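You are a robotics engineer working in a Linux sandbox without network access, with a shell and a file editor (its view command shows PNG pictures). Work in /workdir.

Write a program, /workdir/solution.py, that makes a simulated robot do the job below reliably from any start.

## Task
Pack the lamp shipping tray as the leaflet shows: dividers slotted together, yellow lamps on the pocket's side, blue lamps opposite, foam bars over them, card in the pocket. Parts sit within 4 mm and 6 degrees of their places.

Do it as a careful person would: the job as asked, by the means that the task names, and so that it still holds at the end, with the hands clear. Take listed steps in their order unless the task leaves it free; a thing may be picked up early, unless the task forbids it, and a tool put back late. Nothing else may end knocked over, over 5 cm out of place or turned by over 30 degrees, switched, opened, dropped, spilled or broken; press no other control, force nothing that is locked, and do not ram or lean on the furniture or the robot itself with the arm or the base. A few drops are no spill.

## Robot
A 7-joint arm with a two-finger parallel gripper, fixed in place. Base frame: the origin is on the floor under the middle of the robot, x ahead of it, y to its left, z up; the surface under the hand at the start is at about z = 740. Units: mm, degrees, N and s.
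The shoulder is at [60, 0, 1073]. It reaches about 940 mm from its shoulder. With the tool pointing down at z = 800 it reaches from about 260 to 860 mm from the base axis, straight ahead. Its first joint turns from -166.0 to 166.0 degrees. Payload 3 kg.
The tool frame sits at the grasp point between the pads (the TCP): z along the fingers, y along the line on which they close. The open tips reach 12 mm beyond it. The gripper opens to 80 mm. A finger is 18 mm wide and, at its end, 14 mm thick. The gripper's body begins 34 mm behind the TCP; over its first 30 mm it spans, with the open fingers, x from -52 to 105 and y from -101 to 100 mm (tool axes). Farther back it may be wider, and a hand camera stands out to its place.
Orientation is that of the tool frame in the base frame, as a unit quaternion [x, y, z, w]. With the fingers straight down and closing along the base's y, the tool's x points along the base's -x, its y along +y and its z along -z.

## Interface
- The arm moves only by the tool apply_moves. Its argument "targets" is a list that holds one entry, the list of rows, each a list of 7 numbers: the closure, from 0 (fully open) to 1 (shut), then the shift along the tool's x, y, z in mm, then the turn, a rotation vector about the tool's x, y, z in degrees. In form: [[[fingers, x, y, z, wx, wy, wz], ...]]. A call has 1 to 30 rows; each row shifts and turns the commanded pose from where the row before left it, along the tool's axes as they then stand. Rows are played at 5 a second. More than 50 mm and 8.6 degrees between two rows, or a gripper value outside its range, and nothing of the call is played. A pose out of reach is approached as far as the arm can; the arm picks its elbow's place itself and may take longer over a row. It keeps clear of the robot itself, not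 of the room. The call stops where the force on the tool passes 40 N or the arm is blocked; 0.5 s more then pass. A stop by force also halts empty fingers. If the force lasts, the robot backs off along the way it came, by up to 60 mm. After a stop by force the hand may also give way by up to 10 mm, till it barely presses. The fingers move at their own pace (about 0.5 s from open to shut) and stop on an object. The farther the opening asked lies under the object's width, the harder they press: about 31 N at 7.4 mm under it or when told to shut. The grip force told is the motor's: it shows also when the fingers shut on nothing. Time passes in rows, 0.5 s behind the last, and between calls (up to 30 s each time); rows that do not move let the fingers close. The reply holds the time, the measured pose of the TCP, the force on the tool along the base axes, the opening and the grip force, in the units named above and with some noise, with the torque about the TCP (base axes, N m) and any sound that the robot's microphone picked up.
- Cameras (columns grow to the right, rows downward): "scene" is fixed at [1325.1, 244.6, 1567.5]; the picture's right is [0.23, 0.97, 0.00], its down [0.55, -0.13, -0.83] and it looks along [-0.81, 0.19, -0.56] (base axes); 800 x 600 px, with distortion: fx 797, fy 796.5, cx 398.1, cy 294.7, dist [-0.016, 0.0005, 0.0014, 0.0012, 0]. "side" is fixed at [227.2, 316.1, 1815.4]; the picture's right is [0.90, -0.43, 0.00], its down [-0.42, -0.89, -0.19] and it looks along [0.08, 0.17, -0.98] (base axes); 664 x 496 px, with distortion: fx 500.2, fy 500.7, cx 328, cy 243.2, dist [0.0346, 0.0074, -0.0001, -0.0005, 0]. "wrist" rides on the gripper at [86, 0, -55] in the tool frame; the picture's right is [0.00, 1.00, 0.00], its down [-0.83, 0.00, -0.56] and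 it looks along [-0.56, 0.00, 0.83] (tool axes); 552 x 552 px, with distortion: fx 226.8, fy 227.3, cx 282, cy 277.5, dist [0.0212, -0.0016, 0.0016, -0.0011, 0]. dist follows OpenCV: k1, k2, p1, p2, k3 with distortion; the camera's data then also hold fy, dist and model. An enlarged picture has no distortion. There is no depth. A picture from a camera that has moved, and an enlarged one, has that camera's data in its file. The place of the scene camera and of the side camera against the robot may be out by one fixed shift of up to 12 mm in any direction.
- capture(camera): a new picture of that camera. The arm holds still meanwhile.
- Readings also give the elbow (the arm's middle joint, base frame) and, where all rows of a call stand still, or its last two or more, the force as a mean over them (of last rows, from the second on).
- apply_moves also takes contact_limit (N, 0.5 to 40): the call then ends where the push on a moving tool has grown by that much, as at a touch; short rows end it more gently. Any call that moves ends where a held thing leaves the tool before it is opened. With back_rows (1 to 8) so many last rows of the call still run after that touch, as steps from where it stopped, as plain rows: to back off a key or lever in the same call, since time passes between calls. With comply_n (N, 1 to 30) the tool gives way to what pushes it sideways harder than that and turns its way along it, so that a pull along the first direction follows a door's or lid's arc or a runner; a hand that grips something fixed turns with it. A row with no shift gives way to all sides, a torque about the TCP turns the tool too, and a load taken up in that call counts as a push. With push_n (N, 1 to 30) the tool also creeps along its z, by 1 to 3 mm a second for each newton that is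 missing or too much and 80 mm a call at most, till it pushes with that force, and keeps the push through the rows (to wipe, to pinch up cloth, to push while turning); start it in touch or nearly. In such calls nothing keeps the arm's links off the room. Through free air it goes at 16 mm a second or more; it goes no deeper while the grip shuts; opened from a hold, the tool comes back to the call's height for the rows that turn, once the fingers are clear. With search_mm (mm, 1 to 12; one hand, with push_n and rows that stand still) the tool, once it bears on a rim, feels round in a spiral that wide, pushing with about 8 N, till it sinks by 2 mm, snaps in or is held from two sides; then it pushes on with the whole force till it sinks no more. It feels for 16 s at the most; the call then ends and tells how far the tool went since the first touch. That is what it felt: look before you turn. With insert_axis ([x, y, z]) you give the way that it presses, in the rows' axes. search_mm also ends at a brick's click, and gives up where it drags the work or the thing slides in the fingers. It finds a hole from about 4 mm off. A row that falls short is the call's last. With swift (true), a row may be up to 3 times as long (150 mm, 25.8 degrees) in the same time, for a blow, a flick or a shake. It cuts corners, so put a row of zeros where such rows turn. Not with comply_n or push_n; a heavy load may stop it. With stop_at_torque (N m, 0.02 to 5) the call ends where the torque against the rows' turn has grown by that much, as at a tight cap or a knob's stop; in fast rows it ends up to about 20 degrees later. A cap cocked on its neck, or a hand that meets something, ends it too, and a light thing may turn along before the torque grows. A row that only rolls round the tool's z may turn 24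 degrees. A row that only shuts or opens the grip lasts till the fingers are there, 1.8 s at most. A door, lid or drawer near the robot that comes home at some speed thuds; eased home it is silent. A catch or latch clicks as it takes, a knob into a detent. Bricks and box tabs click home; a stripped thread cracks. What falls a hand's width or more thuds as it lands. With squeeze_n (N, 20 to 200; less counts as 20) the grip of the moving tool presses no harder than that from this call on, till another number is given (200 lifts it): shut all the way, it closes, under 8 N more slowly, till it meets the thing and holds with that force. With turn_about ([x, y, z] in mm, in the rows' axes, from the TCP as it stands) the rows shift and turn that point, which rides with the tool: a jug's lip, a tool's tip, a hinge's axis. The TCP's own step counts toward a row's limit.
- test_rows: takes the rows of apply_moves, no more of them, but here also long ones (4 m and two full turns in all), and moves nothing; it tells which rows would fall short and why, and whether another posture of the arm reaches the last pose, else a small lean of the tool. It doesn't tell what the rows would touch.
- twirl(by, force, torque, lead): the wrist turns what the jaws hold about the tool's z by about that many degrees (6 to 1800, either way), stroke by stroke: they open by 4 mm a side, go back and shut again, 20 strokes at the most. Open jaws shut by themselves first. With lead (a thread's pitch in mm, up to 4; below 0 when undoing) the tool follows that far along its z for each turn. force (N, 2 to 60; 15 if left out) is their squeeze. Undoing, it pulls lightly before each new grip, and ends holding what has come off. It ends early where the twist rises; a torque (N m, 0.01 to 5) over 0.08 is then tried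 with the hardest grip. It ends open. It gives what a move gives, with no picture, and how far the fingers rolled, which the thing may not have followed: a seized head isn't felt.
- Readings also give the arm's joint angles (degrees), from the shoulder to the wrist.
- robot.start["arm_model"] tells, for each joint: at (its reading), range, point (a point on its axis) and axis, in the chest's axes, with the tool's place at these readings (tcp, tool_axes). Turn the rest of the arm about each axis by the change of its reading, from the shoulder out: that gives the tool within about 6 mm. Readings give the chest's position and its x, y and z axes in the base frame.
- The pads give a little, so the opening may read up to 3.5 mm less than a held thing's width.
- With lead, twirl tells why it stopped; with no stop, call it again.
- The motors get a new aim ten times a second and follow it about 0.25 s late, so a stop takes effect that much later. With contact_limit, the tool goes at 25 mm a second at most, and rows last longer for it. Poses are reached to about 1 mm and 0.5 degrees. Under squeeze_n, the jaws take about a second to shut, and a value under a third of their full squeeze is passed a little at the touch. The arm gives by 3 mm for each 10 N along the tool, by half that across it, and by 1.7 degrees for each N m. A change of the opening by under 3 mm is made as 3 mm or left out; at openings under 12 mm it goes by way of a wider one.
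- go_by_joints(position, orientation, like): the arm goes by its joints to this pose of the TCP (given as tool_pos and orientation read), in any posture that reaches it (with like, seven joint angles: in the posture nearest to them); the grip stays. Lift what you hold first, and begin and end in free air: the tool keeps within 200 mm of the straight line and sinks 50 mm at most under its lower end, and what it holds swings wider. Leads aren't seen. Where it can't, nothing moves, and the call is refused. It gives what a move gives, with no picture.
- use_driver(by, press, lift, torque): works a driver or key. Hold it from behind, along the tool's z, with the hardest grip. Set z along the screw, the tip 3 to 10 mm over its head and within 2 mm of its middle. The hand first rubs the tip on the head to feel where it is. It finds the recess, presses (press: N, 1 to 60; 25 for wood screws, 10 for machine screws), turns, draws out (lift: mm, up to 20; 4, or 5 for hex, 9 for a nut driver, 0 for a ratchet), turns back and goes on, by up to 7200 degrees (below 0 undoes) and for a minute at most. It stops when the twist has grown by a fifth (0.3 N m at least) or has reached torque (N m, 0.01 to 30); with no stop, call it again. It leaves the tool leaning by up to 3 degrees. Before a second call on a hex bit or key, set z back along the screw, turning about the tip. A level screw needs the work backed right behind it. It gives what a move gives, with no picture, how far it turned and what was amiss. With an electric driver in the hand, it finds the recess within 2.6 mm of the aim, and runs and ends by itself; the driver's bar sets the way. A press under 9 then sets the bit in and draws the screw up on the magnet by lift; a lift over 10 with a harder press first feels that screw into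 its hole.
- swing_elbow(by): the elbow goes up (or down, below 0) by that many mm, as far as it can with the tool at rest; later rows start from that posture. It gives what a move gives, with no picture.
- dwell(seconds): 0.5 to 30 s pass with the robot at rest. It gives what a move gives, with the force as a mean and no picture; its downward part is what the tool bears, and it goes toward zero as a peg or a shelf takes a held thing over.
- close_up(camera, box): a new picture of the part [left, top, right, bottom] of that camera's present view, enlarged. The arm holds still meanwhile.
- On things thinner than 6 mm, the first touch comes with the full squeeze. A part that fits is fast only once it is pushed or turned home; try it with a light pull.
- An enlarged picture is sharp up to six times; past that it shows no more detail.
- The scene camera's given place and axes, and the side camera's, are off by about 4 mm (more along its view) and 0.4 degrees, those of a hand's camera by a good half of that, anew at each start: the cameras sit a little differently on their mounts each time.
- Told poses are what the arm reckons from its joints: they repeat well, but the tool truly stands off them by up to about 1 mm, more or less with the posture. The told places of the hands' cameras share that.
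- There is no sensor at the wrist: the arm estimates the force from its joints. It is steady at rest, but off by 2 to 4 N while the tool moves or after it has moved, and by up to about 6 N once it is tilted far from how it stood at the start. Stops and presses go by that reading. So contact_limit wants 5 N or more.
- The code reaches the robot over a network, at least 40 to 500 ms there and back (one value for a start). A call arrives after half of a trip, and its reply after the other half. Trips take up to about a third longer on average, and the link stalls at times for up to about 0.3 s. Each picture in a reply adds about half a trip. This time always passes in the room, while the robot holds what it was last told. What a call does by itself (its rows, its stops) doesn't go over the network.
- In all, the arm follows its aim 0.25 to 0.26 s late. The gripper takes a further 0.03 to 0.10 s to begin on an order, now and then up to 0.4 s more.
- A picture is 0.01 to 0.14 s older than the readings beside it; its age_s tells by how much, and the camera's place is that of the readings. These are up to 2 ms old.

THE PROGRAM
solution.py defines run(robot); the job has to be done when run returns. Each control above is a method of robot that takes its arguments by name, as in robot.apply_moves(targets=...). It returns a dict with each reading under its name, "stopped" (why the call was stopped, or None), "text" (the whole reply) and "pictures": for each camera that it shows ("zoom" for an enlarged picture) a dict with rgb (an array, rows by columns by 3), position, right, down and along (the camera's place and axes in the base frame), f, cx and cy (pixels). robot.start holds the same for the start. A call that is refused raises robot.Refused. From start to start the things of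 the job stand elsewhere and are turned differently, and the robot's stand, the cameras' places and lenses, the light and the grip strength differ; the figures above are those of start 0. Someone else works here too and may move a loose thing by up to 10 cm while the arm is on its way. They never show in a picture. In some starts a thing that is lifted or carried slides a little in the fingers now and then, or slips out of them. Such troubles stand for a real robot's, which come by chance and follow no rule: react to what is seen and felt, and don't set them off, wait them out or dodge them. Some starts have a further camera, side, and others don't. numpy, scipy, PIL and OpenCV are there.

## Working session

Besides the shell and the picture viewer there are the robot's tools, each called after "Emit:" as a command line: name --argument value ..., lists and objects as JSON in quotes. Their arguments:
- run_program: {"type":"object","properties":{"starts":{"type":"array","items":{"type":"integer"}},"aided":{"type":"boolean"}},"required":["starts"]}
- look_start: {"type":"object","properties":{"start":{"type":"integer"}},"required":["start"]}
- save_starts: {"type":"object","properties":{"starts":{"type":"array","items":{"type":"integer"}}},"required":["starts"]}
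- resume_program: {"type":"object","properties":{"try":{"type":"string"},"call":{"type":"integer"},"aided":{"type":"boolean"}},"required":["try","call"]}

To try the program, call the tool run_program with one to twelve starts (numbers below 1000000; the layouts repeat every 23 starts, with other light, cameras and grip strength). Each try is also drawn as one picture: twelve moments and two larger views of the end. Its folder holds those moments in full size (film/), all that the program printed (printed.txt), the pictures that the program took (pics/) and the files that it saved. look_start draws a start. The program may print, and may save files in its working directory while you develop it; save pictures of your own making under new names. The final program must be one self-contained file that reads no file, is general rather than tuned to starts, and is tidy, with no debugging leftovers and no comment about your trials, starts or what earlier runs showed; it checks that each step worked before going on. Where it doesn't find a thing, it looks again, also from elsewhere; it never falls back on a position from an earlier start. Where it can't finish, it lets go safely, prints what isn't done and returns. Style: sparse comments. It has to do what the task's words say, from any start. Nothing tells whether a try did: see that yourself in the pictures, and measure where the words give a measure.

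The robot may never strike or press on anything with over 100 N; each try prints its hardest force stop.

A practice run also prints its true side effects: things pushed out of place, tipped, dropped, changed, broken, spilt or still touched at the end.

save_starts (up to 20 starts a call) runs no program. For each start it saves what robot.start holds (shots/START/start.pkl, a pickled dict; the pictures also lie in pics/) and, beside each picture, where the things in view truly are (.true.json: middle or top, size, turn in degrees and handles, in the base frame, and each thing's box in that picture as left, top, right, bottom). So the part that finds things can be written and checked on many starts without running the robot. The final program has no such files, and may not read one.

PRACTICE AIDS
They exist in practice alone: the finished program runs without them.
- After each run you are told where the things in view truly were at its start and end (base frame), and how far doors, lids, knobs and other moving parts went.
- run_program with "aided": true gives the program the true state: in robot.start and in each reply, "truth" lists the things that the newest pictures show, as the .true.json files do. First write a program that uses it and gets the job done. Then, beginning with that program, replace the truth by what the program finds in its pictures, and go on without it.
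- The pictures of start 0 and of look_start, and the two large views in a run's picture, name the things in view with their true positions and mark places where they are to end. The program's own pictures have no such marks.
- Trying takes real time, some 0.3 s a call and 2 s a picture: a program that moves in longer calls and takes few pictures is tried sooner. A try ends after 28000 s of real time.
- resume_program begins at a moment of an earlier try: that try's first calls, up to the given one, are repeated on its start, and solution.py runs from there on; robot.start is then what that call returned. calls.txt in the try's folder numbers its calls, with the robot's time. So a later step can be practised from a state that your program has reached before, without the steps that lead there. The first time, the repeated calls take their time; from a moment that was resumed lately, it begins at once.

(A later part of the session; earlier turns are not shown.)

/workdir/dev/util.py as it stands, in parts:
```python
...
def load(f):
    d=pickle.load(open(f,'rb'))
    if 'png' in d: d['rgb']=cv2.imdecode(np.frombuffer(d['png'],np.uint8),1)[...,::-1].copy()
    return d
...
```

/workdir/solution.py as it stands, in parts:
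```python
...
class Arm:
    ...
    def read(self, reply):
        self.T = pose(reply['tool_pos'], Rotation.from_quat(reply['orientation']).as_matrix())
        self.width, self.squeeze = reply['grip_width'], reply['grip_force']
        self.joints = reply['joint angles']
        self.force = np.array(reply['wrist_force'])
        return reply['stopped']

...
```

```bash
cd /workdir && grep -v '#D$' src/g_job.py
```

```text
# ---------------------------------------------------------------- the job

LOOKOUTS = ((-110, 60), (-330, 60), (-330, -170), (-110, -170), (110, -170), (330, -170), (230, 10))
FURTHER_LOOKOUTS = ((460, 60), (460, -170), (250, -90), (80, 120), (0, -70), (-160, -20), (-290, -100),
                    (-260, 130), (-520, 60), (-520, -170))
BENCH_TOP = 740.
TRIES_PER_PART = 16
TRAY_VIEWS = ((0, 25), (330, -20), (270, 0), (225, -20), (180, 25))
NUDGES = ((0, 0), (-2.5, 0), (2.5, 0), (-5, 0), (0, 2), (0, -2), (5, 0))


def surroundings(kind, T, margin):
    return put(T, corners(np.add(SIZE[kind], 2 * margin)))


def way_out(grasp):
    """The direction in which the open hand leaves a part: as steeply up as the fingers allow."""
    closing = grasp[:3, 1]
    return unit(Z - closing[2] * closing) if abs(closing[2]) < .8 else -grasp[:3, 2]


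class Job:
    def __init__(self, robot):
        self.robot, self.arm = robot, Arm(robot)
        self.camera = HandCamera(self.arm)
        self.bench = None
        self.lookouts, self.aside, self.first_views = {}, 0, []
        self.last_seen = collections.defaultdict(list)
        self.held = None

    # ------------------------------------------------------------ getting about

    def travel(self, goal, load=None):
        poses = Room(self.bench).route(self.arm.T, goal, max(self.arm.width, 80 * (1 - self.arm.closure)), load)
        if poses is None:
            raise Trouble('no free way')
        stopped = self.arm.follow(poses)
        if stopped:
            raise Trouble(stopped)
        self.arm.lift_elbow()

    def unwind(self):
        """Turning the hand on its side can leave the arm wound up against its joints' limits."""
        arm = self.arm
        if arm.wound:
            arm.move(raised(arm.T, self.bench.top + 380 - arm.T[2, 3]))
            arm.unwind(self.lookout(-60, -170, 450))

    def lookout(self, x, y, height):
        B, room = self.bench.T, Room(self.bench)
        eye = put(B, (x + self.aside, y, height))
        for back in range(0, 400, 20):
            T = self.camera.tool_pose(eye - back * unit((eye - SHOULDER) * [1, 1, 0]), heading(B[:3, 0]) + 270, 10)
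            if posture(T) and room.clearance(T, 0) > 15:
                break
        return T

    def overview(self, spots=LOOKOUTS, height=380):
        """Pictures of the whole bench from above."""
        self.arm.closure = 1.
        if spots not in self.lookouts:
            self.lookouts[spots] = [self.lookout(x, y, height) for x, y in spots]
        views = []
        for T in self.lookouts[spots]:
            self.travel(T)
            self.arm.settle(T)
            views.append(self.camera.take())
        return views

    # ------------------------------------------------------------ looking

    def sight_tray(self):
        """The tray as a fixed camera sees it; the arm moves aside if it hides the tray."""
        pictures = self.robot.start['pictures']
        for swing in (-40, 80, -40, None):
            for name in ('scene', 'side'):
                found = name in pictures and find_tray(View(pictures[name], Camera()), BENCH_TOP)
                if found and found.edges > .5 and found.colour > .4:
                    return found.T
            if swing is not None:
                self.arm.move(shift(*SHOULDER) @ turn(Z, swing) @ shift(*-SHOULDER) @ self.arm.T)
                pictures = {name: self.robot.capture(camera=name)['pictures'][name] for name in pictures}
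        raise Trouble('no tray in sight')

    def leaflets(self, views):
        """The sheets that lean behind the tray and behind the neighbouring places."""
        turns, sheets = np.array([turn(Z, a) for a in range(-24, 25, 4)]), []
        for x in (0, -700, 700):
            points = lattice(span(x - 250, x + 250, 12), span(110, 280, 12), [0])
            found = find_fixture('leaflet', views, self.bench.T, points, turns, 12)
            if found.edges > .3 and found.colour > .35:
                sheets.append(put(found.T @ LEAFLET_LEAN, box_points((-212, 0, -2), (212, 299, 2), 8)))
            elif x == 0:
                raise Trouble('no leaflet in sight')
        return sheets

    def holder(self, kind, views):
        points = area_points(8)
        beside_tray = points[(abs(points[:, :2]) > (150, 110)).any(axis=1)]
        found = find_fixture(kind, views, self.bench.T, beside_tray, yaws(90), 8)
        if found.edges < .25:
            raise Trouble(f'no {kind} in sight')
        return found.T

    def measure_tray(self, wide):
        """Looks at the tray from all sides, which also tells how the hand camera sits."""
        B, views = self.bench.T, []
        for azimuth, lean in TRAY_VIEWS:
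            azimuth += heading(B[:3, 0])
            sight = (fingers_down(azimuth, lean) @ turn(Y, -20))[:3, 2]
            T = self.camera.tool_pose(put(B, (0, 0, RIM)) - 230 * sight, azimuth, lean)
            if np.isfinite(Room(self.bench).price(T, 0)):
                self.travel(T)
                views.append(self.camera.take(put(B, corners((250, 175, 0)) + (0, 0, RIM))))
        T, misfit = calibrate(wide + views, B)
        if len(views) < 3 or misfit > 1.2:
            raise Trouble('the tray could not be measured')
        return T, max((T, T @ turn(Z, 180)), key=lambda F: judge('pocket', views, F, .7).score)

    def explore(self):
        if self.bench:
            self.lookouts, self.aside = {}, RANDOM.uniform(-60, 60)
        self.bench = bench = Bench(self.sight_tray())
        views = self.overview()
        self.camera.learn_grey(views, put(bench.T, lattice(span(-400, 400, 10), span(-250, 130, 10), [0])))
        bench.T = bench.tray = fit('tray', views, bench.T, on_bench(10, 1.5), slacks=(8, 4, 1.5)).T
        bench.sheets = self.leaflets(views)
        bench.T, bench.tray = self.measure_tray(views)
        bench.front = find_front(views, bench.T)
        bench.stand, bench.rack = self.holder('stand', views), self.holder('rack', views)
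        bench.fixtures = [put(bench.stand, box_points((-84.5, -70, 0), (84.5, 70, 6))),
                          put(bench.stand, box_points((-82, -26, 0), (82, 26, 30))),
                          put(bench.rack, box_points((-58, -118, 0), (58, 118, 34)))]
        self.take_stock(views)
        self.first_views = views

    def missing(self, kind):
        return len(PLACES[kind]) - sum(thing.kind == kind for thing in self.bench.things)

    def unexplained(self, kind, views):
        bench = self.bench
        known = [(SHAPES[t.kind].colour, t.points()) for t in bench.things if t.kind == kind]
        known += [('wood', put(bench.tray, corners((240, 156, RIM)) + RIM / 2 * Z)),
                  ('wood', put(bench.stand, corners((170, 141, 6)) + 3 * Z))]
        return [view.without(known) for view in views]

    def enlist(self, kind, fits, least):
        for f, near in sorted(fits, key=lambda pair: -pair[0].score):
            if f.edges > least and self.missing(kind) and not claimed(kind, f.T, self.bench):
                self.bench.things.append(Thing(kind, f.T, near[:3]))

    def lose_sight(self, thing):
        self.bench.things.remove(thing)
        self.last_seen[thing.kind].append(thing.T)

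    def find(self, kind, views, earlier=()):
        """Finds the parts of a kind: first those that rest level, then any that have tumbled."""
        bench, rest = self.bench, self.unexplained(kind, views)
        poses = resting_guesses(kind, rest, bench)
        fits = candidates(kind, views, bench, best_guesses(kind, rest, poses, self.missing(kind) + 4, 25))
        self.enlist(kind, fits, .45)
        seen = np.reshape([T for T in self.last_seen[kind] if not claimed(kind, T, bench)], (-1, 4, 4))
        if self.missing(kind):
            fits += candidates(kind, views, bench, best_guesses(kind, rest, seen, self.missing(kind) + 2))
            self.enlist(kind, fits, .45)
        grey = SHAPES[kind].colour == 'grey'
        if grey and earlier and self.missing(kind):
            views = list(map(View.since, views, earlier))
        for _ in range(self.missing(kind)):
            rest = self.unexplained(kind, views)
            rest = list(map(View.since, rest, earlier)) or rest
            if kind in LAMPS:
                poses = tumbled_lamps(kind, rest, bench.T)
            else:
                poses = tumbled_boards(kind, straight_edges(rest, bench.T, SIZE[kind][1:]))
                poses = np.concatenate([poses, resting_guesses(kind, rest, bench)])
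            if grey and len(seen):  # with no colour to go by, far-off edges would mislead
                poses = poses[cKDTree(seen[:, :2, 3]).query(poses[:, :2, 3])[0] < 320]
            poses = poses[(poses @ np.c_[.9 * corners(SIZE[kind]), np.ones(8)].T)[:, 2].min(axis=1) > bench.top - 10]
            fits += candidates(kind, views, bench, best_guesses(kind, rest, poses, 10))
            self.enlist(kind, fits, .45)
            if not self.missing(kind):
                break
        self.enlist(kind, fits, .38)

    def take_stock(self, views):
        """Finds every part that is not in its place yet."""
        bench = self.bench
        loose = [thing for kind in PLACES for thing in bench.loose(kind)]
        for thing in loose:
            self.lose_sight(thing)
        for kind in filter(self.missing, PLACES):
            self.find(kind, views, self.first_views)
        bench.clutter = map_clutter(views, bench)
        if any(map(self.missing, PLACES)):
            further = self.overview(FURTHER_LOOKOUTS, 320)
            for kind in filter(self.missing, PLACES):
                self.find(kind, further)
            bench.clutter = map_clutter(views, bench)

    def nearby(self, kind, view, T, but=None):
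        """Fits of such a part where the view shows one resting near T."""
        poses = resting_guesses(kind, [view], self.bench)
        poses = poses[np.linalg.norm(poses[:, :3, 3] - T[:3, 3], axis=1) < 120]
        return [f for f, _ in candidates(kind, [view], self.bench, best_guesses(kind, [view], poses, 3, 25))
                if f.edges > .4 and not claimed(kind, f.T, self.bench, but)]

    def look_again(self, thing, view):
        """Corrects a part's pose from a new view; tells whether it is still about where it was."""
        kind, bench = thing.kind, self.bench
        stays = refine(kind, [view] + thing.views[:2], thing.T, bench)
        here = judge(kind, [view], stays.T, .4 if thing.tilt < 6 else .8)
        if kind == 'foam bar' or here.edges < .4:
            for f in self.nearby(kind, view, thing.T, thing):
                if f.score > here.score + .04 and apart(kind, f.T, stays.T) > 5:
                    thing.T, thing.views = f.T, [view]
                    return False
        if here.edges < .3:
            raise Trouble(f'the {kind} is not where it was')
        close = apart(kind, stays.T, thing.T) < 8
        thing.T = stays.T
        thing.views.insert(0, view)
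        return close

    # ------------------------------------------------------------ handling

    def choose(self, kind):
        bench, near, best = self.bench, self.arm.T, Plan()
        things = list(filter(bench.over_tray, bench.loose(kind))) or bench.loose(kind)
        if not things:
            raise Lost(f'no {kind} in sight')
        for thing in things:
            best = plan_packing(Room(bench, thing), thing, near, under=best.cost) or best
        if best.cost > 110:
            for thing in things:
                plan = plan_regrasp(bench, thing, near)
                if plan.cost + 40 < best.cost:
                    best = plan
        for planner, thing in itertools.product((plan_clearing, plan_slide), things):
            best = best or planner(bench, thing, near)
        if not best:
            bench.failed_grasps.clear()
            raise Trouble(f'no {kind} within reach')
        return best

    def approach(self, plan):
        """Brings the open hand close to the part; tells whether the part is still there."""
        arm, thing, hold = self.arm, plan.thing, plan.hold
        grasp = plan.source @ hold.G
        out = way_out(grasp)
        near = next(d for d in range(8, 200, 3) if gap(thing.points(), moved(grasp, d * out), hand_boxes(0)[5:7]) > 8)
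        arm.closure = 1 - hold.approach / 80
        self.travel(moved(grasp, (near + 50) * out))
        for step in range(2):
            if not self.look_again(thing, self.camera.take(surroundings(thing.kind, thing.T, 12) if step else None)):
                if step:
                    arm.move(moved(arm.T, 50 * out))
                return False
            plan.source = nearest_twin(thing.kind, thing.T, plan.source @ inv(hold.skew)) @ hold.skew
            goal = moved(plan.source @ hold.G, near * out)
            if not step:
                self.reach(goal, out, 3)
            arm.settle(goal)
        return True

    def reach(self, goal, out, within, step=4.):
        """Feels its way towards a part and backs out if it is held up; tells whether it touched."""
        arm = self.arm
        touched = arm.feel(goal, 8, step)
        if distance(arm.T, goal) > within:
            arm.move(moved(arm.T, 50 * out))
            raise Blocked('something is in the way of the hand')
        return touched

    def holding(self, hold):
        least = hold.shut - 3 if hold.shut else max(.7, hold.width - 4)
        return least < self.arm.width < hold.width / hold.skew[2, 2] ** 2 + 2.5 and self.arm.squeeze > 5

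    def pick(self, plan):
        """Takes the part off the bench; gives the tool's pose in the part's frame."""
        arm, thing, hold = self.arm, plan.thing, plan.hold
        grasp = plan.source @ hold.G
        out = way_out(grasp)
        if not Room(self.bench, thing).carries(plan):
            arm.move(moved(arm.T, 40 * out))
            raise Trouble(f'no free way for the {thing.kind}')
        touched = self.reach(grasp, out, max(3, hold.short), 1.2 if hold.short else 3)
        if touched and not hold.short:
            arm.move(moved(arm.T, out))
        arm.grip(hold.shut)
        off = put(inv(grasp), arm.T[:3, 3])
        if not self.holding(hold):
            arm.grip(hold.approach)
            arm.move(moved(arm.T, 60 * out))
            raise Trouble(f'the fingers missed the {thing.kind}')
        self.lose_sight(thing)
        self.held = plan
        plan.G = hold.G @ shift(off[0], 0, off[2])
        arm.feel(raised(arm.T, 10), 15)
        return plan.G

    def check_hold(self, plan, G):
        """Measures how the part sits in the fingers now."""
        kind, tool = plan.thing.kind, self.arm.T
        if not self.holding(plan.hold):
            raise Trouble(f'the {kind} slipped out')
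        if kind not in LAMPS or plan.hold.askew:
            return G
        T = tool @ inv(G)
        view = self.camera.take(surroundings(kind, T, 10))
        before, now = judge(kind, [view], T), fit(kind, [view], T, (2, 0, 4, 0, 4, 0), tool)
        if now.edges < max(.4, before.edges + .04):
            return G
        if angle(now.T[:3, 2], T[:3, 2]) > 4:
            return inv(now.T) @ tool
        slid = (inv(T) @ now.T)[2, 3]
        return raised(G, -slid) if abs(slid) > 4 else G

    def lower(self, plan, G):
        """Feels the held part down into its place or onto the bench."""
        arm, kind = self.arm, plan.thing.kind
        seat = raised(plan.target, -DROP.get(kind, 0)) if plan.final else plan.target
        room = Room(self.bench)
        end = next((d for d in range(-3, 20, 2)
                    if room.clearance(raised(seat, d + plan.hold.short) @ G, plan.hold.release) > 1.5), 20)
        if not plan.final:
            arm.settle(raised(seat, 45) @ G)
            arm.feel(raised(seat, max(end, -1.5)) @ G, 7, 1.6)
            return seat
        for x, y in NUDGES:
            aim = seat @ shift(np.copysign(1, G[0, 3]) * x, y)
            if kind == 'card':
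                aside = -3.4 * self.bench.tray[:3, 1]
                arm.settle(moved(raised(aim, ENTRY[kind]), aside) @ G)
                arm.feel(moved(raised(aim, 45), aside) @ G)
                arm.feel(raised(aim, 43) @ G)
            else:
                arm.settle(raised(aim, ENTRY[kind]) @ G)
            arm.feel(raised(aim, end) @ G, 8, 3)
            height = (arm.T @ inv(G))[2, 3] - seat[2, 3]
            if not self.holding(plan.hold):
                raise Trouble(f'the {kind} slipped out')
            if height < max(ENTERED[kind], end + 2):
                return seat
            arm.move(raised(aim, ENTRY[kind]) @ G)
        raise Trouble(f'the {kind} does not go in')

    def let_go(self, plan):
        arm = self.arm
        arm.grip(plan.hold.release)
        self.held = None
        out = way_out(arm.T)
        arm.feel(moved(arm.T, 22 * out), 10)
        arm.move(moved(arm.T, 55 * out))

    def press_home(self, grasp):
        """Presses on a divider that was let go too high, as when it had sagged in the fingers."""
        arm, touch = self.arm, raised(grasp, 15)
        arm.grip(0)
        arm.feel(raised(touch, -3), 12, 2)
        height = arm.T[2, 3] - touch[2, 3]
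        arm.move(raised(touch, 70))
        if height > 6:
            raise Trouble('the divider is not down')

    def confirm(self, plan, T):
        """Looks whether the part lies as it should."""
        kind, bench = plan.thing.kind, self.bench
        view = self.camera.take(surroundings(kind, T, 60 if plan.hold.slides else 25))
        fits = [refine(kind, [view], T @ shift(x), bench) for x in ((0, -54, 54) if kind == 'foam bar' else (0,))]
        found = max(fits + (self.nearby(kind, view, T) if plan.hold.slides else []), key=lambda f: f.score)
        if plan.final and distance(found.T, T) < 40:
            seated = fit(kind, [view], T, on_bench(1, .7), slacks=(1, .3), doubt=.01)
            if kind in PLATES or seated.edges > found.edges - (.15 if kind in LAMPS else .08):
                found = seated
        if found.edges < .25:
            self.last_seen[kind].append(T)
            raise Trouble(f'the {kind} is not where it was put')
        bench.things.append(Thing(kind, found.T, [] if plan.final else [view]))

    def slide(self, plan):
        """Presses the fingertips on the part and draws it over the bench."""
        arm, G = self.arm, plan.hold.G
        start = plan.source @ G
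        arm.feel(raised(start, -3), 6, 2)
        rise = arm.T[2, 3] - start[2, 3]
        stuck = rise > 6 or arm.follow(blend(arm.T, raised(plan.target @ G, rise), 4, 3), push_n=8)
        arm.move(raised(arm.T, 70))
        if stuck:
            raise Trouble(f'the {plan.thing.kind} does not slide')
        self.lose_sight(plan.thing)

    def advance(self, kind):
        """Moves one part of this kind into the tray, or to where it can be taken better."""
        plan = self.choose(kind)
        kind = plan.thing.kind
        try:
            if not self.approach(plan):
                return
            if plan.hold.slides:
                self.slide(plan)
                return self.confirm(plan, plan.target)
            G = self.pick(plan)
        except Trouble as trouble:
            self.bench.failed_grasps += [plan.source @ plan.hold.G] * (2 if isinstance(trouble, Blocked) else 1)
            raise
        self.travel(plan.above @ G, (kind, G))
        seat = self.lower(plan, self.check_hold(plan, G))
        high = distance(self.arm.T, seat @ G) > 5
        self.let_go(plan)
        if high and plan.final and kind in DIVIDERS:
            self.press_home(seat @ G)
        self.confirm(plan, seat)

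    def free_hand(self):
        """Puts back whatever is still held, or else sets it down where it is."""
        plan = self.held
        if plan:
            self.last_seen[plan.thing.kind].append(self.arm.T @ inv(plan.G))
        if plan and self.holding(plan.hold):
            plan.target, plan.final = plan.source, False
            try:
                self.travel(plan.above @ plan.G, (plan.thing.kind, plan.G))
                self.lower(plan, plan.G)
            except Trouble:
                self.arm.feel(raised(self.arm.T, self.bench.top + 15 - self.arm.T[2, 3]))
            self.let_go(plan)
        self.held = None
        self.arm.feel(raised(self.arm.T, 25), 12)

    def undone(self):
        """The kind of each part that is still to be packed, in the leaflet's order."""
        return [kind for kind in PLACES for _ in (self.bench.vacant(kind) if self.bench else PLACES[kind])]

    def run(self):
        tries, upset = collections.Counter(), False
        while (undone := self.undone()) and tries[len(undone)] < TRIES_PER_PART:
            tries[len(undone)] += 1
            try:
                if self.bench:
                    self.unwind()
                if not self.first_views:
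                    self.explore()
                elif upset:
                    self.take_stock(self.overview())
                upset = False
                if undone := self.undone():
                    self.advance(undone[0])
            except (Trouble, self.robot.Refused) as trouble:
                print('Looking again:', trouble)
                tries[len(undone)] += 3 * isinstance(trouble, Lost)
                upset = True
                self.free_hand()
        self.arm.move(raised(self.arm.T, 100))


def run(robot):
    job = Job(robot)
    job.run()
    undone = ', '.join(f'{n} x {kind}' for kind, n in collections.Counter(job.undone()).items())
    print(f'Not packed: {undone}' if undone else 'The tray is packed.')
```

```bash
cd /workdir && awk 'length>120' solution.py | wc -l; grep -n -i -E 'dbg|spy|truth|#D|open\(|pickle' solution.py; python3 -c "import solution"; rm -rf __pycache__; md5sum solution.py; python3 -m pyflakes solution.py 2>/dev/null; python3 - <<'E'
import ast,re
src=open('/workdir/solution.py').read()
t=ast.parse(src)
names=set()
for n in ast.walk(t):
    if isinstance(n,(ast.FunctionDef,ast.ClassDef)): names.add(n.name)
for n in t.body:
    if isinstance(n,ast.Assign):
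        for x in ast.walk(n.targets[0]):
            if isinstance(x,ast.Name): names.add(x.id)
for n in sorted(names):
    if len(re.findall(r'\b'+n+r'\b',src))<2: print('unused',n)
E
```

```text
0
40e6e742289b2e2af501e6797b5b45ce  solution.py
unused __bool__
```

Emit:
run_program --starts '[209]'

```text
start 209: the program ran to its end; ended at 695 s after 385 calls; force stops 0; side effects: none; picture: runs/058_start209/film.png
truly, at the start (base frame, mm): long divider middle [632.0, 236.0, 765.0], turned 42.0 degrees; short divider middle [496.0, 310.0, 771.0], turned 45.0 degrees; short divider middle [520.0, 286.0, 771.0], turned 45.0 degrees; short divider middle [543.0, 263.0, 771.0], turned 45.0 degrees; green batch card middle [473.0, 333.0, 783.0], turned 45.0 degrees; yellow stick lamp middle [138.0, 537.0, 805.0], turned -45.0 degrees; yellow stick lamp middle [-10.0, 585.0, 797.0], turned 142.0 degrees; yellow stick lamp middle [226.0, 624.0, 805.0], turned -45.0 degrees; yellow stick lamp middle [24.0, 523.0, 797.0], turned -13.0 degrees; pink foam bar middle [163.0, 409.0, 749.0], turned -46.0 degrees; blue stick lamp middle [175.0, 488.0, 797.0], turned 83.0 degrees; blue stick lamp middle [283.0, 817.0, 797.0], turned -99.0 degrees; blue stick lamp middle [365.0, 702.0, 797.0], turned -51.0 degrees; blue stick lamp middle [96.0, 716.0, 797.0], turned 176.0 degrees; pink foam bar middle [312.0, 370.0, 749.0], turned -42.0 degrees; lamp shipping tray middle [379.0, 492.0, 775.0], turned -45.0 degrees
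truly, at the end (base frame, mm): long divider middle [382.0, 495.0, 799.0], turned 135.0 degrees; short divider middle [421.0, 456.0, 799.0], turned 45.0 degrees; short divider middle [382.0, 495.0, 799.0], turned 45.0 degrees; short divider middle [344.0, 533.0, 799.0], turned 45.0 degrees; green batch card middle [288.0, 475.0, 802.0], turned 135.0 degrees; yellow stick lamp middle [378.0, 453.0, 803.0], turned -45.0 degrees; yellow stick lamp middle [416.0, 414.0, 803.0], turned 142.0 degrees; yellow stick lamp middle [301.0, 529.0, 803.0], turned -45.0 degrees; yellow stick lamp middle [339.0, 490.0, 803.0], turned 18.0 degrees; pink foam bar middle [406.0, 517.0, 833.0], turned -45.0 degrees; blue stick lamp middle [386.0, 537.0, 803.0], turned 82.0 degrees; blue stick lamp middle [425.0, 499.0, 803.0], turned 7.0 degrees; blue stick lamp middle [348.0, 576.0, 803.0], turned -52.0 degrees; blue stick lamp middle [463.0, 461.0, 803.0], turned 176.0 degrees; pink foam bar middle [359.0, 471.0, 833.0], turned -45.0 degrees; lamp shipping tray middle [380.0, 492.0, 775.0], turned -45.0 degrees
The tray is packed.
```

View /workdir/runs/058_start209/film.png

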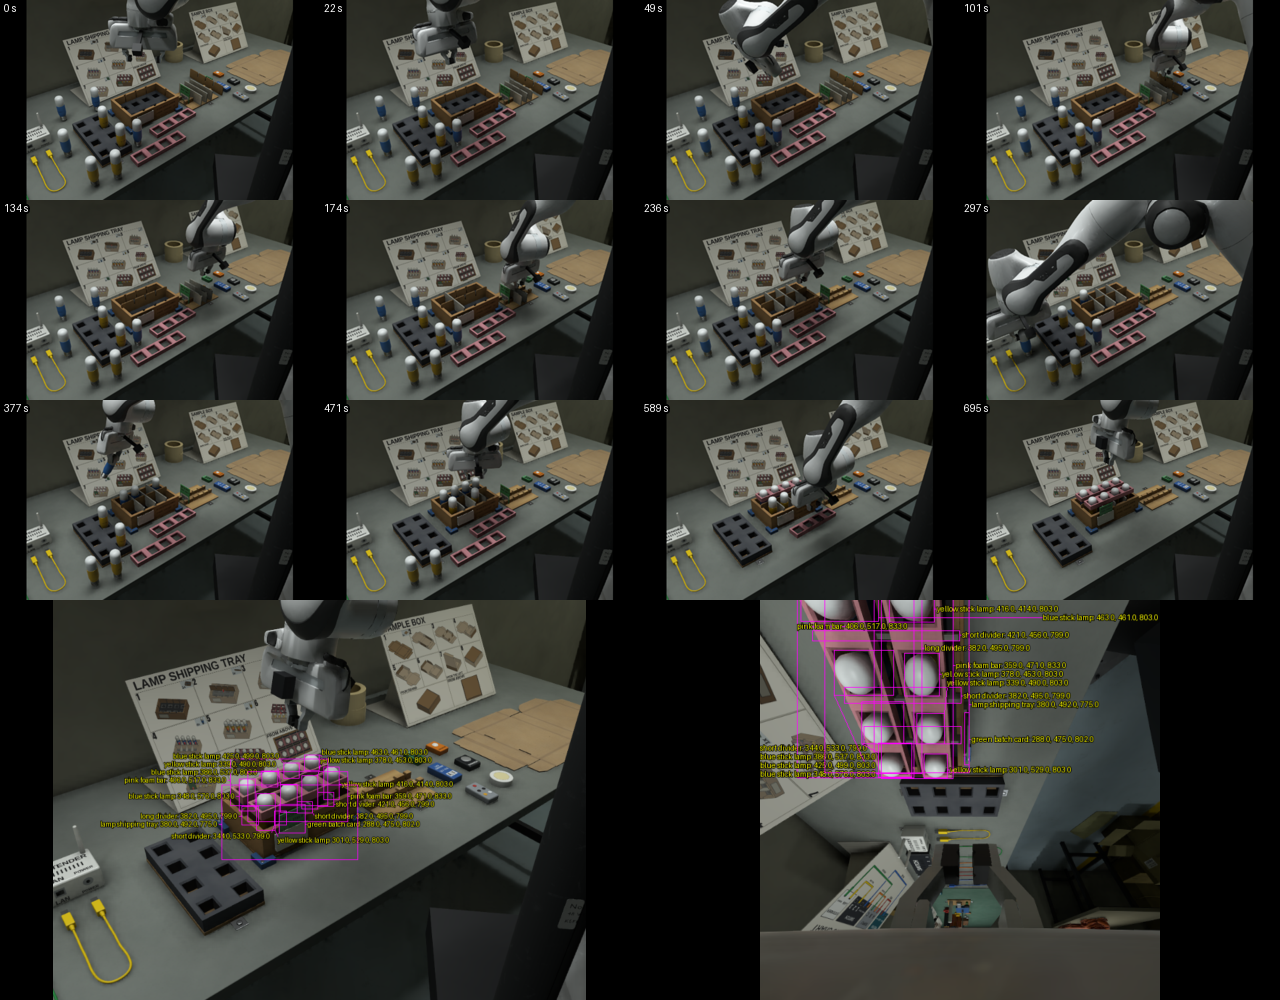

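```bash
cd /workdir && cat runs/058_start209/printed.txt; cat dev/meas.py
```

```text
The tray is packed.
"""stdin: lines 'START | name x y z turn; ...' in short form. Prints worst offsets from the places in the tray's frame."""
import sys, numpy as np
P={'L':[(0,0,799)],'S':[(x,0,799) for x in(-54,0,54)],'B':[(x,33,803) for x in(-81,-27,27,81)],
   'Y':[(x,-33,803) for x in(-81,-27,27,81)],'F':[(0,33,833),(0,-33,833)],'C':[(-55,-78.4,802)]}
for ln in sys.stdin:
    if '|' not in ln: continue
    s,r=ln.split('|'); it=[x.split() for x in r.split(';') if x.strip()]
    t=[i for i in it if i[0]=='T'][0]; a=np.radians(float(t[4])); R=np.array([[np.cos(a),-np.sin(a)],[np.sin(a),np.cos(a)]])
    o=np.array(t[1:3],float)+R@[0,3.6]; out={}; used=set()
    for k,x,y,z,*tn in it:
        if k=='T': continue
        p=np.r_[R.T@(np.array([x,y],float)-o),float(z)]; d=np.linalg.norm(np.array(P[k])-p,axis=1); used.add((k,d.argmin()))
        e=abs((float(tn[0])-float(t[4])-(90 if k=='S' else 0)+90)%180-90) if tn else 0
        out[k]=(max(out.get(k,(0,0))[0],d.min()),max(out.get(k,(0,0))[1],e))
    print(s,len(used),'places', ' '.join(f'{k}:{d:.1f}mm/{e:.0f}deg' for k,(d,e) in out.items()))
```

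```bash
cd /workdir && ls runs/055_start209 | head -20; cat runs/055_start209/printed.txt; wc -l runs/055_start209/calls.txt; grep -n -i -E 'left|stop|thud' runs/055_start209/calls.txt | head; sed -n 1,5p runs/055_start209/calls.txt; cat dev/replay.py | head -60; sed -n 1,80p src/f_find.py
```

```text
calls.txt
film
film.png
pics
printed.txt
solution.py
state.pkl
Looking again: stopped in row 5: the held thing left the tool; the commanded pose is now the measured one
Looking again: no blue lamp within reach
Looking again: no blue lamp within reach
Looking again: no blue lamp within reach
Looking again: no blue lamp within reach
Looking again: no blue lamp within reach
Looking again: no blue lamp within reach
Looking again: no blue lamp within reach
Looking again: no blue lamp within reach
Looking again: no blue lamp within reach
Looking again: no blue lamp within reach
Looking again: no blue lamp within reach
Looking again: no blue lamp within reach
Looking again: no blue lamp within reach
Looking again: no blue lamp within reach
Looking again: no blue lamp within reach
Not packed: 1 x blue lamp, 4 x yellow lamp, 2 x foam bar, 1 x card
722 runs/055_start209/calls.txt
1 4.9 s apply_moves
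2 5.8 s apply_moves
3 6.8 s apply_moves
4 7.7 s apply_moves
5 8.0 s capture
# rebuilds the first map of a final-build run from its saved pictures
from off import *
import json
from PIL import Image
def picture(f):
    d=json.load(open(f[:-4]+'.json')); d['rgb']=np.array(Image.open(f).convert('RGB')); return d
def rebuild(run):
    fs=sorted(glob.glob(f'/workdir/runs/{run}/pics/*.png'))
    start={f[-9:-4].strip('_'):picture(f) for f in fs if '/000_' in f}
    start={('side' if k=='side' else k):v for k,v in start.items()}
    rest=[f for f in fs if '/000_' not in f]
    cam=Camera(); full=View(start['wrist'],cam)
    s=int(run.split('start')[1])
    on_tool=pose((86,0,-55),np.transpose([[0,1,0],[-.828,0,-.561],[-.561,0,.828]]))
    def v(f,w=0):
        d=picture(f); t=View(d,cam).told@inv(on_tool); return View(d,cam,t,w)
    j=Job.__new__(Job); j.camera=cam; j.arm=Fake(); j.held=None; j.lookouts={}; j.aside=0; j.first_views=[]
    T=find_tray(View(start['scene'],Camera()),BENCH_TOP).T
    j.bench=bench=Bench(T); views=[v(f) for f in rest[:7]]; cal=[v(f) for f in rest[7:12] if 'zoom' in f]
    cam.learn_grey(views, put(bench.T, lattice(span(-400, 400, 10), span(-250, 130, 10), [0])))
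    bench.T = bench.tray = fit('tray', views, bench.T, on_bench(10, 1.5), slacks=(8, 4, 1.5)).T
    bench.sheets=j.leaflets(views)
    T,mis=calibrate(views+cal,bench.T); bench.T=bench.tray=T
    bench.front=find_front(views,bench.T)
    bench.stand, bench.rack = j.holder('stand', views), j.holder('rack', views)
    bench.fixtures = [put(bench.stand, box_points((-84.5, -70, 0), (84.5, 70, 6))),
                          put(bench.stand, box_points((-82, -26, 0), (82, 26, 30))),
                          put(bench.rack, box_points((-58, -118, 0), (58, 118, 34)))]
    j.take_stock(views); j.first_views=views; j.arm.T=views[-1].told@inv(on_tool)
    return j,views,mis
if __name__=='__main__':
    j,views,mis=rebuild(sys.argv[1]); b=j.bench
    print('front',b.front,'misfit',mis,'clutter',len(b.clutter))
    for t in b.things: print(t.kind,rel(b.T,t.T).round())
    edge = np.array(line((-400, 0, 0), (400, 0, 0), step=10)); ys = np.arange(-420, -180, .5)
    sc=edge_score([edge] * len(views), views, np.array([b.T @ shift(y=y) for y in ys]), .5)
    print([(ys[k],round(float(sc[k]),3)) for k in range(1,len(ys)-1) if sc[k]>sc[k-1] and sc[k]>sc[k+1] and sc[k]>.05])
    show([v.rgb for v in views],'wide',4,.7)


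# ---------------------------------------------------------------- finding things

def grid_poses(frame, points, turns):
    """Every one of the turns at every one of the points, both given in the frame."""
    poses = np.tile(turns, (len(points), 1, 1))
    poses[:, :3, 3] += np.repeat(points, len(turns), axis=0)
    return frame @ poses


def yaws(step, full=180):
    return np.array([turn(Z, a) for a in np.arange(0, full, step)])


def coloured(views, colour, frame, points, share=.55):
    """The points that have the colour in most of the views that show them."""
    seen, hits = 0, 0
    for view in views:
        v, u, inside = view.locate(view.project(put(frame, points)))
        seen, hits = seen + inside, hits + inside * view.colours[v, u, COLOURS.index(colour)]
    return points[(hits > share * seen) & (seen >= min(2, len(views)))]


def ranking(score, poses):
    scores = [score(poses[k:k + 1000]) for k in range(0, len(poses), 1000)]
    return np.argsort(-np.concatenate([[], *scores]))


def best_guesses(kind, views, poses, count, spacing=12., slack=2.5):
    """The poses that look most like the thing, no two of them much alike."""
    shape = SHAPES[kind]

    def score(part):
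        outline = edge_score([shape.sketch] * len(views), views, part, slack)
        return outline + .6 * colour_score(shape, views, part)

    poses = poses[ranking(score, poses)]
    kept = []
    while len(poses) and len(kept) < count:
        kept.append(poses[0])
        x, _, z = np.einsum('nij,ij->jn', poses[:, :3, :3], poses[0][:3, :3])
        alike = z > .95 if kind in LAMPS else np.minimum(abs(x), abs(z)) > .95
        poses = poses[~alike | (np.linalg.norm(poses[:, :3, 3] - poses[0][:3, 3], axis=1) > spacing)]
    return kept


def on_bench(s, degrees):
    return (s, s, 0, 0, 0, degrees)


def find_fixture(kind, views, frame, points, turns, step, count=4):
    fits = [fit(kind, views, T, on_bench(step, 3), slacks=(6, 3, 1.5))
            for T in best_guesses(kind, views, grid_poses(frame, points, turns), count, 3 * step, .6 * step)]
    return max(fits, key=lambda f: f.score, default=None)


def find_tray(view, top):
    """The tray in one far picture, with its -y side towards the robot."""
    points = lattice(np.arange(-600, 1000, 10), np.arange(-950, 950, 10), [top])
    points = points[abs(np.linalg.norm(points[:, :2] - SHOULDER[:2], axis=1) - 600) < 280]
    view.camera.learn_grey([view], points)
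    wood = coloured([view], 'wood', np.eye(4), points + RIM * Z)
    points = points[cKDTree(wood[:, :2]).query(points[:, :2])[0] < 80] if len(wood) else points[:0]
    found = find_fixture('tray', [view], np.eye(4), points, yaws(9), 10, 8)
    if found and found.T[:3, 1] @ (found.T[:3, 3] - SHOULDER) < 0:
        found.T = found.T @ turn(Z, 180)
    return found


BENCH_AREA = ((-660, 600), (-290, 280))


def area_points(step, heights=(0,)):
    return lattice(*[np.arange(*limits, step) for limits in BENCH_AREA], heights)


def frames_along(x, rolls):
    """Turns whose x lies along the direction, rolled about it by each angle from z up."""
    y = unit(np.cross(Z, x) + 1e-6 * Y)
```

```bash
cd /workdir && cat dev/topple.py; cat dev/f3.py; cat dev/spy.py; awk '{printf "%s:%s:%s ", $1,$2,substr($4,1,3)}' runs/055_start209/calls.txt | cut -c1-5200 | tail -c 2600
```

```text
# DEV: topples far lamps on purpose and recovers them
def far(t):
    return np.linalg.norm((t.T[:3, 3] - SHOULDER)[:2])


def topple_run(self):
    rng = np.random.default_rng(int(self.robot.start['pictures']['scene']['rgb'].sum()))
    self.explore()
    bench, arm = self.bench, self.arm
    for kind in LAMPS:
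        pass
    spots = [(t.kind, t.T) for t in sorted((t for t in bench.things if t.kind in LAMPS and far(t) > 780 and t.T[2, 3] < 801), key=far)][:3]
    for kind, T in spots:
        thing = next((t for t in bench.loose(kind) if distance(t.T, T) < 10), None)
        if not thing:
            continue
        keep = [t.T for t in bench.loose(kind) if t is not thing]
        try:
            self.unwind()
            plan = plan_packing(Room(bench, thing), thing, arm.T)
            if not plan or not self.approach(plan):
                continue
            G = self.pick(plan)
            for _ in range(50):
                a = heading(T[:3, 3] - SHOULDER) + rng.uniform(-125, 125)
                foot = shift(*T[:2, 3], bench.top + 5)
                goal = foot @ turn(Z, a) @ turn(Y, 14) @ turn(Z, -a) @ inv(foot) @ raised(plan.source, 6) @ G
                if posture(goal):
                    break
            arm.move(goal)
            arm.grip(76)
            arm.move(raised(arm.T, 90))
            self.held = None
            print('DROP', kind, rel(bench.T, T).round(), 'dist %.0f' % far(thing), 'off radial %.0f' % wrap(a - heading(T[:3, 3] - SHOULDER)))
        except Trouble as trouble:
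            print('setup:', trouble)
            self.free_hand()
            continue
        upset, at, done, choose = True, [T], [], Job.choose.__get__(self)

        def only(k):
            lying = [t for t in bench.loose(k) if (t.tilt > 20 or distance(t.T, at[0]) < 25) and distance(t.T, at[0]) < 160]
            wanted = sorted(lying, key=lambda t: distance(t.T, at[0]))[:1]
            real, count = bench.loose, [0]

            def loose(k):
                count[0] += 1
                return wanted if count[0] < 3 else real(k)
            bench.loose = loose
            try:
                plan = choose(k)
            finally:
                del bench.loose
            done[:] = [plan] if plan.thing in wanted else []
            at[0] = wanted[0].T
            return plan
        self.choose = only
        for n in range(9):
            try:
                self.unwind()
                if upset:
                    self.take_stock(self.overview())
                    for t in true_things(SPY.seen):
                        if t.raw['tilt'] > 4:
                            print('  TRUE', t.kind, rel(bench.T, t.T)[:4].round(), t.raw['tilt'], 'dist %.0f' % far(t), 'off radial %.0f' % wrap(heading(t.T[:3, 2]) - heading(t.T[:3, 3] - SHOULDER)))
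                upset = False
                self.advance(kind)
                if done and done[0].thing not in bench.things:
                    at[0] = done[0].target
                    if done[0].final:
                        print('RECOVERED after', n + 1, calls())
                        break
            except (Trouble, self.robot.Refused) as trouble:
                print('Looking again:', trouble)
                upset = True
                if done and 'where it was put' in str(trouble):
                    at[0] = done[0].target
                self.free_hand()
                if 'within reach' in str(trouble) or 'in sight' in str(trouble):
                    print('GIVEN UP', calls())
                    break
    self.arm.move(raised(self.arm.T, 100))


Job.run = topple_run
from mc import *
j=restore('055_start209','state.pkl'); b=j.bench
th=b.loose('blue lamp')[0]
for _ in range(4):
    t=time.time(); p=choose_one(j,th); print(p.thing.kind,p.final,p.cost,p.hold.G[:3,3],rotvec((p.hold.G@FINGERS_DOWN)[:3,:3]).round(),rotvec(p.hold.skew[:3,:3]).round(),p.hold.approach,rel(b.T,p.source).round(),rel(b.T,p.target).round(),'%.0fs'%(time.time()-t))
    if p.final: break
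    p.thing.T=p.target


# DEV instrumentation
import pickle
import resource
import time
np.set_printoptions(suppress=True, linewidth=200, precision=1)
SPY = None


class Spy:
    def __init__(self, robot):
        self.robot, self.start, self.n, self.tag, self.last = robot, robot.start, 0, '', robot.start
        self.truth = robot.start.get('truth')
        self.Refused, self.calls, self.t0 = robot.Refused, 0, time.time()
        self.wides, self.seen = [], []
        self.B = true_frame(self.truth) if self.truth else None

    def __getattr__(self, name):
        def call(**kw):
            r = getattr(self.robot, name)(**kw)
            self.calls += 1
            self.truth = r.get('truth', self.truth)
            if name == 'capture' and self.tag == 'wide':
                self.wides = (self.wides + [r.get('truth') or []])[-7:]
                self.seen = sum(self.wides, [])
            if 'tool_pos' in r:
                self.last = r
            if r.get('stopped') and 'as was asked' not in r['stopped']:
                print('   stop@%d:' % self.calls, r['stopped'][:70], np.round(r.get('wrist_force', 0), 1))
            if 'heard' in r['text']:
                print('   sound@%d:' % self.calls, [l for l in r['text'].split('\n') if 'heard' in l][:2])
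            if name in ('capture', 'close_up'):
                d = dict(list(r['pictures'].values())[0])
                d.update(png=cv2.imencode('.png', d['rgb'][..., ::-1])[1].tobytes(), truth=r.get('truth'), call=self.calls,
                         tool_pos=self.last['tool_pos'], orientation=self.last['orientation'], grip=self.last['grip_width'])
                del d['rgb']
                pickle.dump(d, open('p%03d_%s.pkl' % (self.n, self.tag.replace(' ', '_')), 'wb'))
                self.n += 1
            return r
        return call


def spy(robot):
    global SPY
    SPY = Spy(robot)
    return SPY


def tag(name):
    SPY.tag = name


def calls():
    return '[call %d p%d t%.0f real %.0f cpu %.0f %dMB]' % (SPY.calls, SPY.n, SPY.last['time_s'], time.time() - SPY.t0, time.process_time(), resource.getrusage(0).ru_maxrss / 1e3)


def dbg(*a):
    print(*a)


def true_T():
    return SPY.B if SPY.B is not None else np.eye(4)


def err(kind, T, truth=None):
    if not SPY.truth:
        return ''
    c = [t for t in true_things(truth or SPY.truth) if t.kind == kind]
    if not c:
        return 'unseen'
    t = min(c, key=lambda t: distance(t.T, T))
    return 'err%s tilt %.0f/%.0f' % (true_T()[:3, :3].T @ (T[:3, 3] - t.T[:3, 3]), angle(T[:3, 2], Z), t.raw['tilt'])


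def report(job):
    b = job.bench
    for t in b.things:
        if t in b.loose(t.kind):
            print('  stock', t.kind, rel(b.T, t.T).round(), err(t.kind, t.T, SPY.seen))
    print('  missing', {k: job.missing(k) for k in PLACES if job.missing(k)}, 'front', b.front, calls())
    save(job, 'state%03d.pkl' % SPY.n)


def save(job, name):
    b = job.bench
    pickle.dump(dict(T=b.T, tray=b.tray, stand=b.stand, rack=b.rack, fixtures=b.fixtures, sheets=b.sheets, clutter=b.clutter, front=b.front,
                     things=[(t.kind, t.T) for t in b.things], mount=job.camera.mount, grey=job.camera.grey, tool=job.arm.T), open(name, 'wb'))


def finish(job):
    if job.bench:
        save(job, 'state_end.pkl')
    print('END', calls())
    print(' ' * 2500)
:368.2:app 199:369.2:app 200:373.0:app 201:374.4:app 202:375.9:app 203:377.6:app 204:379.8:app 205:386.1:app 206:387.1:app 207:388.1:app 208:389.1:app 209:389.4:cap 210:391.6:app 211:392.8:app 212:393.7:app 213:394.6:app 214:394.8:cap 215:397.1:app 216:398.1:app 217:398.3:cap 218:400.7:app 219:401.7:app 220:402.6:app 221:403.6:app 222:403.8:cap 223:406.2:app 224:407.1:app 225:408.1:app 226:409.0:app 227:409.2:cap 228:411.7:app 229:412.6:app 230:413.6:app 231:414.5:app 232:414.8:cap 233:417.3:app 234:418.2:app 235:419.2:app 236:420.2:app 237:420.4:cap 238:447.0:app 239:450.0:app 240:451.0:app 241:451.9:app 242:452.8:app 243:453.1:cap 244:455.4:app 245:456.4:app 246:457.4:app 247:458.4:app 248:458.6:cap 249:460.9:app 250:461.8:app 251:462.8:app 252:463.7:app 253:463.9:cap 254:466.4:app 255:467.4:app 256:468.3:app 257:469.2:app 258:469.4:cap 259:471.9:app 260:472.8:app 261:473.9:app 262:474.9:app 263:475.1:cap 264:477.6:app 265:478.5:app 266:479.4:app 267:480.4:app 268:480.6:cap 269:483.1:app 270:483.4:cap 271:502.9:app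 272:505.9:app 273:506.9:app 274:507.8:app 275:508.7:app 276:508.9:cap 277:511.2:app 278:512.1:app 279:513.1:app 280:514.0:app 281:514.2:cap 282:516.5:app 283:517.5:app 284:518.4:app 285:519.3:app 286:519.6:cap 287:522.2:app 288:523.1:app 289:524.1:app 290:525.0:app 291:525.2:cap 292:527.7:app 293:528.6:app 294:529.6:app 295:530.5:app 296:530.8:cap 297:533.2:app 298:534.1:app 299:535.1:app 300:536.0:app 301:536.2:cap 302:538.7:app 303:539.6:app 304:539.9:cap 305:558.7:app 306:561.7:app 307:562.7:app 308:562.9:cap 309:565.1:app 310:566.0:app 311:567.0:app 312:567.9:app 313:568.1:cap 314:570.4:app 315:570.6:cap 316:573.0:app 317:574.0:app 318:574.9:app 319:575.9:app 320:576.1:cap 321:578.6:app 322:579.6:app 323:580.5:app 324:581.5:app 325:581.7:cap 326:584.1:app 327:585.1:app 328:586.0:app 329:587.0:app 330:587.4:cap 331:589.8:app 332:591.1:swi 333:592.0:app 334:593.0:app 335:593.9:app 336:594.2:cap 337:613.2:app 338:616.1:app 339:617.2:app 340:618.1:app 341:619.2:app 342:619.4:cap 343:621.7:app 344:622.6:app 345:622.9:cap 346:625.2:app 347:626.1:app 348:627.1:app 349:628.0:app 350:628.2:cap 351:630.7:app 352:631.7:app 353:632.6:app 354:633.6:app 355:633.8:cap 356:636.3:app 357:636.5:cap 358:639.0:app 359:639.9:app 360:640.8:app 361:641.8:app 362:642.0:cap 363:644.5:app 364:645.8:swi 365:646.7:app 366:647.6:app 367:648.6:app 368:648.8:cap 369:668.1:app 370:671.2:app 371:672.1:app 372:673.1:app 373:674.0:app 374:674.3:cap 375:676.5:app 376:677.4:app 377:678.4:app 378:679.3:app 379:679.5:cap 380:681.8:app 381:682.8:app 382:683.7:app 383:684.7:ap
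```

```bash
cd /workdir && grep -n -A22 'def restore' dev/*.py | head -70; grep -l 'state' dev/*.py; python3 - <<'E'
import pickle,numpy as np
np.set_printoptions(suppress=True,precision=1)
d=pickle.load(open('/workdir/runs/055_start209/state.pkl','rb'))
print(d.keys())
for k,T in d['things']: print(k,T[:3,3],T[:3,2])
E
sed -n 195,210p runs/055_start209/calls.txt; grep -n '#D' src/g_job.py | cut -c1-150
```

```text
dev/off.py:5:def restore(run,state='state012.pkl'):
dev/off.py-6-    d=pickle.load(open(f'/workdir/runs/{run}/{state}','rb'))
dev/off.py-7-    b=Bench(d['T']); b.tray,b.stand,b.rack,b.fixtures,b.clutter,b.front=[d[k] for k in('tray','stand','rack','fixtures','clutter','front')]
dev/off.py-8-    b.sheets=d.get('sheets',[]); b.things=[Thing(k,T) for k,T in d['things']]
dev/off.py-9-    j=Job.__new__(Job); j.bench=b; j.camera=Camera(); j.camera.mount=d['mount']; j.camera.grey=d['grey']; j.arm=Fake(); j.arm.T=d['tool']; j.held=None; j.last_seen=collections.defaultdict(list); j.lookouts={}; j.aside=0
dev/off.py-10-    j.first_views=[view(f,j.camera) for f in pics(run,'wide')[:7]]
dev/off.py-11-    return j
dev/off.py-12-def report(j):
dev/off.py-13-    for t in j.bench.things: dbg('  stock',t.kind,rel(j.bench.T,t.T).round())
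dev/off.py-14-def mem(): return resource.getrusage(0).ru_maxrss//1000
dev/off.py-15-import lib; lib.report=report
dev/off.py-16-def case(run,n):
dev/off.py-17-    """job and the seven wide views that end before picture n, with the state of that moment"""
dev/off.py-18-    j=restore(run,'state%03d.pkl'%n)
dev/off.py-19-    vs=[view(pics(run,'%03d_wide'%k)[0],j.camera) for k in range(n-7,n)]
dev/off.py-20-    tr=true_things(sum([v.d['truth'] for v in vs],[]))
dev/off.py-21-    return j,vs,tr
dev/b1.py
dev/b2.py
dev/b5.py
dev/b6.py
dev/c2.py
dev/c3.py
dev/d1.py
dev/d2.py
dev/d3.py
dev/f1.py
dev/f2.py
dev/f3.py
dev/f4.py
dev/f5.py
dev/m2.py
dev/m3.py
dev/m4.py
dev/m6.py
dev/m8.py
dev/mc.py
dev/mc2.py
dev/off.py
dev/p2.py
dev/q3.py
dev/r3.py
dev/r6.py
dev/spy.py
dict_keys(['T', 'tray', 'stand', 'rack', 'fixtures', 'sheets', 'clutter', 'front', 'things', 'mount', 'grey', 'tool'])
long divider [382.6 494.2 799. ] [0. 0. 1.]
short divider [344.4 532.4 799. ] [0. 0. 1.]
short divider [382.6 494.2 799. ] [0. 0. 1.]
short divider [420.7 456.  799. ] [0. 0. 1.]
blue lamp [387.7 536.1 803. ] [-0.  0.  1.]
blue lamp [349.2 856.1 756. ] [0.8 0.6 0. ]
blue lamp [348.6 574.8 803. ] [-0.  0.  1.]
blue lamp [426.1 498.3 803. ] [-0.  0.  1.]
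yellow lamp [138.4 536.1 805. ] [-0.  0.  1.]
yellow lamp [226.6 623.7 805. ] [-0.  0.  1.]
yellow lamp [ -9.4 584.3 797. ] [-0.  0.  1.]
yellow lamp [ 24.8 522.5 797. ] [-0.  0.  1.]
foam bar [312.9 369.1 749. ] [0. 0. 1.]
foam bar [163.5 408.3 749. ] [0. 0. 1.]
card [473.5 332.3 783.5] [0. 0. 1.]
195 365.7 s apply_moves
196 365.9 s close_up
197 367.2 s apply_moves
198 368.2 s apply_moves
199 369.2 s apply_moves
200 373.0 s apply_moves
201 374.4 s apply_moves
202 375.9 s apply_moves
203 377.6 s apply_moves
204 379.8 s apply_moves
205 386.1 s apply_moves
206 387.1 s apply_moves
207 388.1 s apply_moves
208 389.1 s apply_moves
209 389.4 s capture
210 391.6 s apply_moves
48:            dbg('UNWIND', np.round(arm.joints))  #D
70:            tag('wide' if spots is LOOKOUTS else 'further')  #D
95:            dbg('leaflet', rel(self.bench.T, found.T).round(), 'e%.2f c%.2f' % (found.edges, found.colour))  #D
106:        dbg(kind, rel(self.bench.T, found.T).round(), 'e%.2f c%.2f' % (found.edges, found.colour))  #D
120:                tag('cal')  #D
123:        dbg('calibrated', len(views), rel(true_T(), T), self.camera.mount, misfit)  #D
204:            report(self)  #D
209:        report(self)  #D
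223:        dbg('   look', 'e%.2f c%.2f' % (here.edges, here.colour), 'shift', rel(thing.T, stays.T)[:3], err(kind, stays.T))  #D
227:                    dbg('   MOVED by', rel(thing.T, f.T), err(kind, f.T))  #D
267:            tag(('pre ', 'low ')[step] + thing.kind)  #D
284:            dbg('   held up', rel(goal, arm.T), rel(self.bench.T, arm.T), arm.force, SPY.last['moment'])  #D
306:        dbg('   gripped', arm.width, arm.squeeze, 'off', off, 'touched' * touched, np.round(arm.joints))  #D
323:            dbg('   in hand', err(kind, tool @ inv(G)))  #D
326:        tag('hand ' + kind)  #D
329:        dbg('   in hand e%.2f -> %.2f' % (before.edges, now.edges), rel(T, now.T), 'was', err(kind, T), 'now', err(kind, now.T))  #D
359:            dbg('   down', (x, y), 'aim', end, 'height %.1f' % height, arm.force, arm.width)  #D
381:        dbg('   pressed, left %.1f' % height, arm.force)  #D
389:        tag('post ' + kind)  #D
395:            dbg('   seated e%.2f c%.2f' % (seated.edges, seated.colour), rel(T, seated.T))  #D
398:        dbg('   rests e%.2f c%.2f' % (found.edges, found.colour), rel(T, found.T), err(kind, found.T), 'true', err(kind, T))  #D
411:        dbg('   slid', stuck, 'rise %.1f' % rise, arm.force, rel(self.bench.T, arm.T))  #D
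421:        dbg(kind, 'packs' if plan.final else 'STAGE' + ' SLIDE' * plan.hold.slides, 'cost %.0f' % plan.cost, 'G', plan.hold.G[:3, 3], rotvec((plan
476:                dbg(calls())  #D
484:    robot = spy(robot)  #D
489:    finish(job)  #D
```

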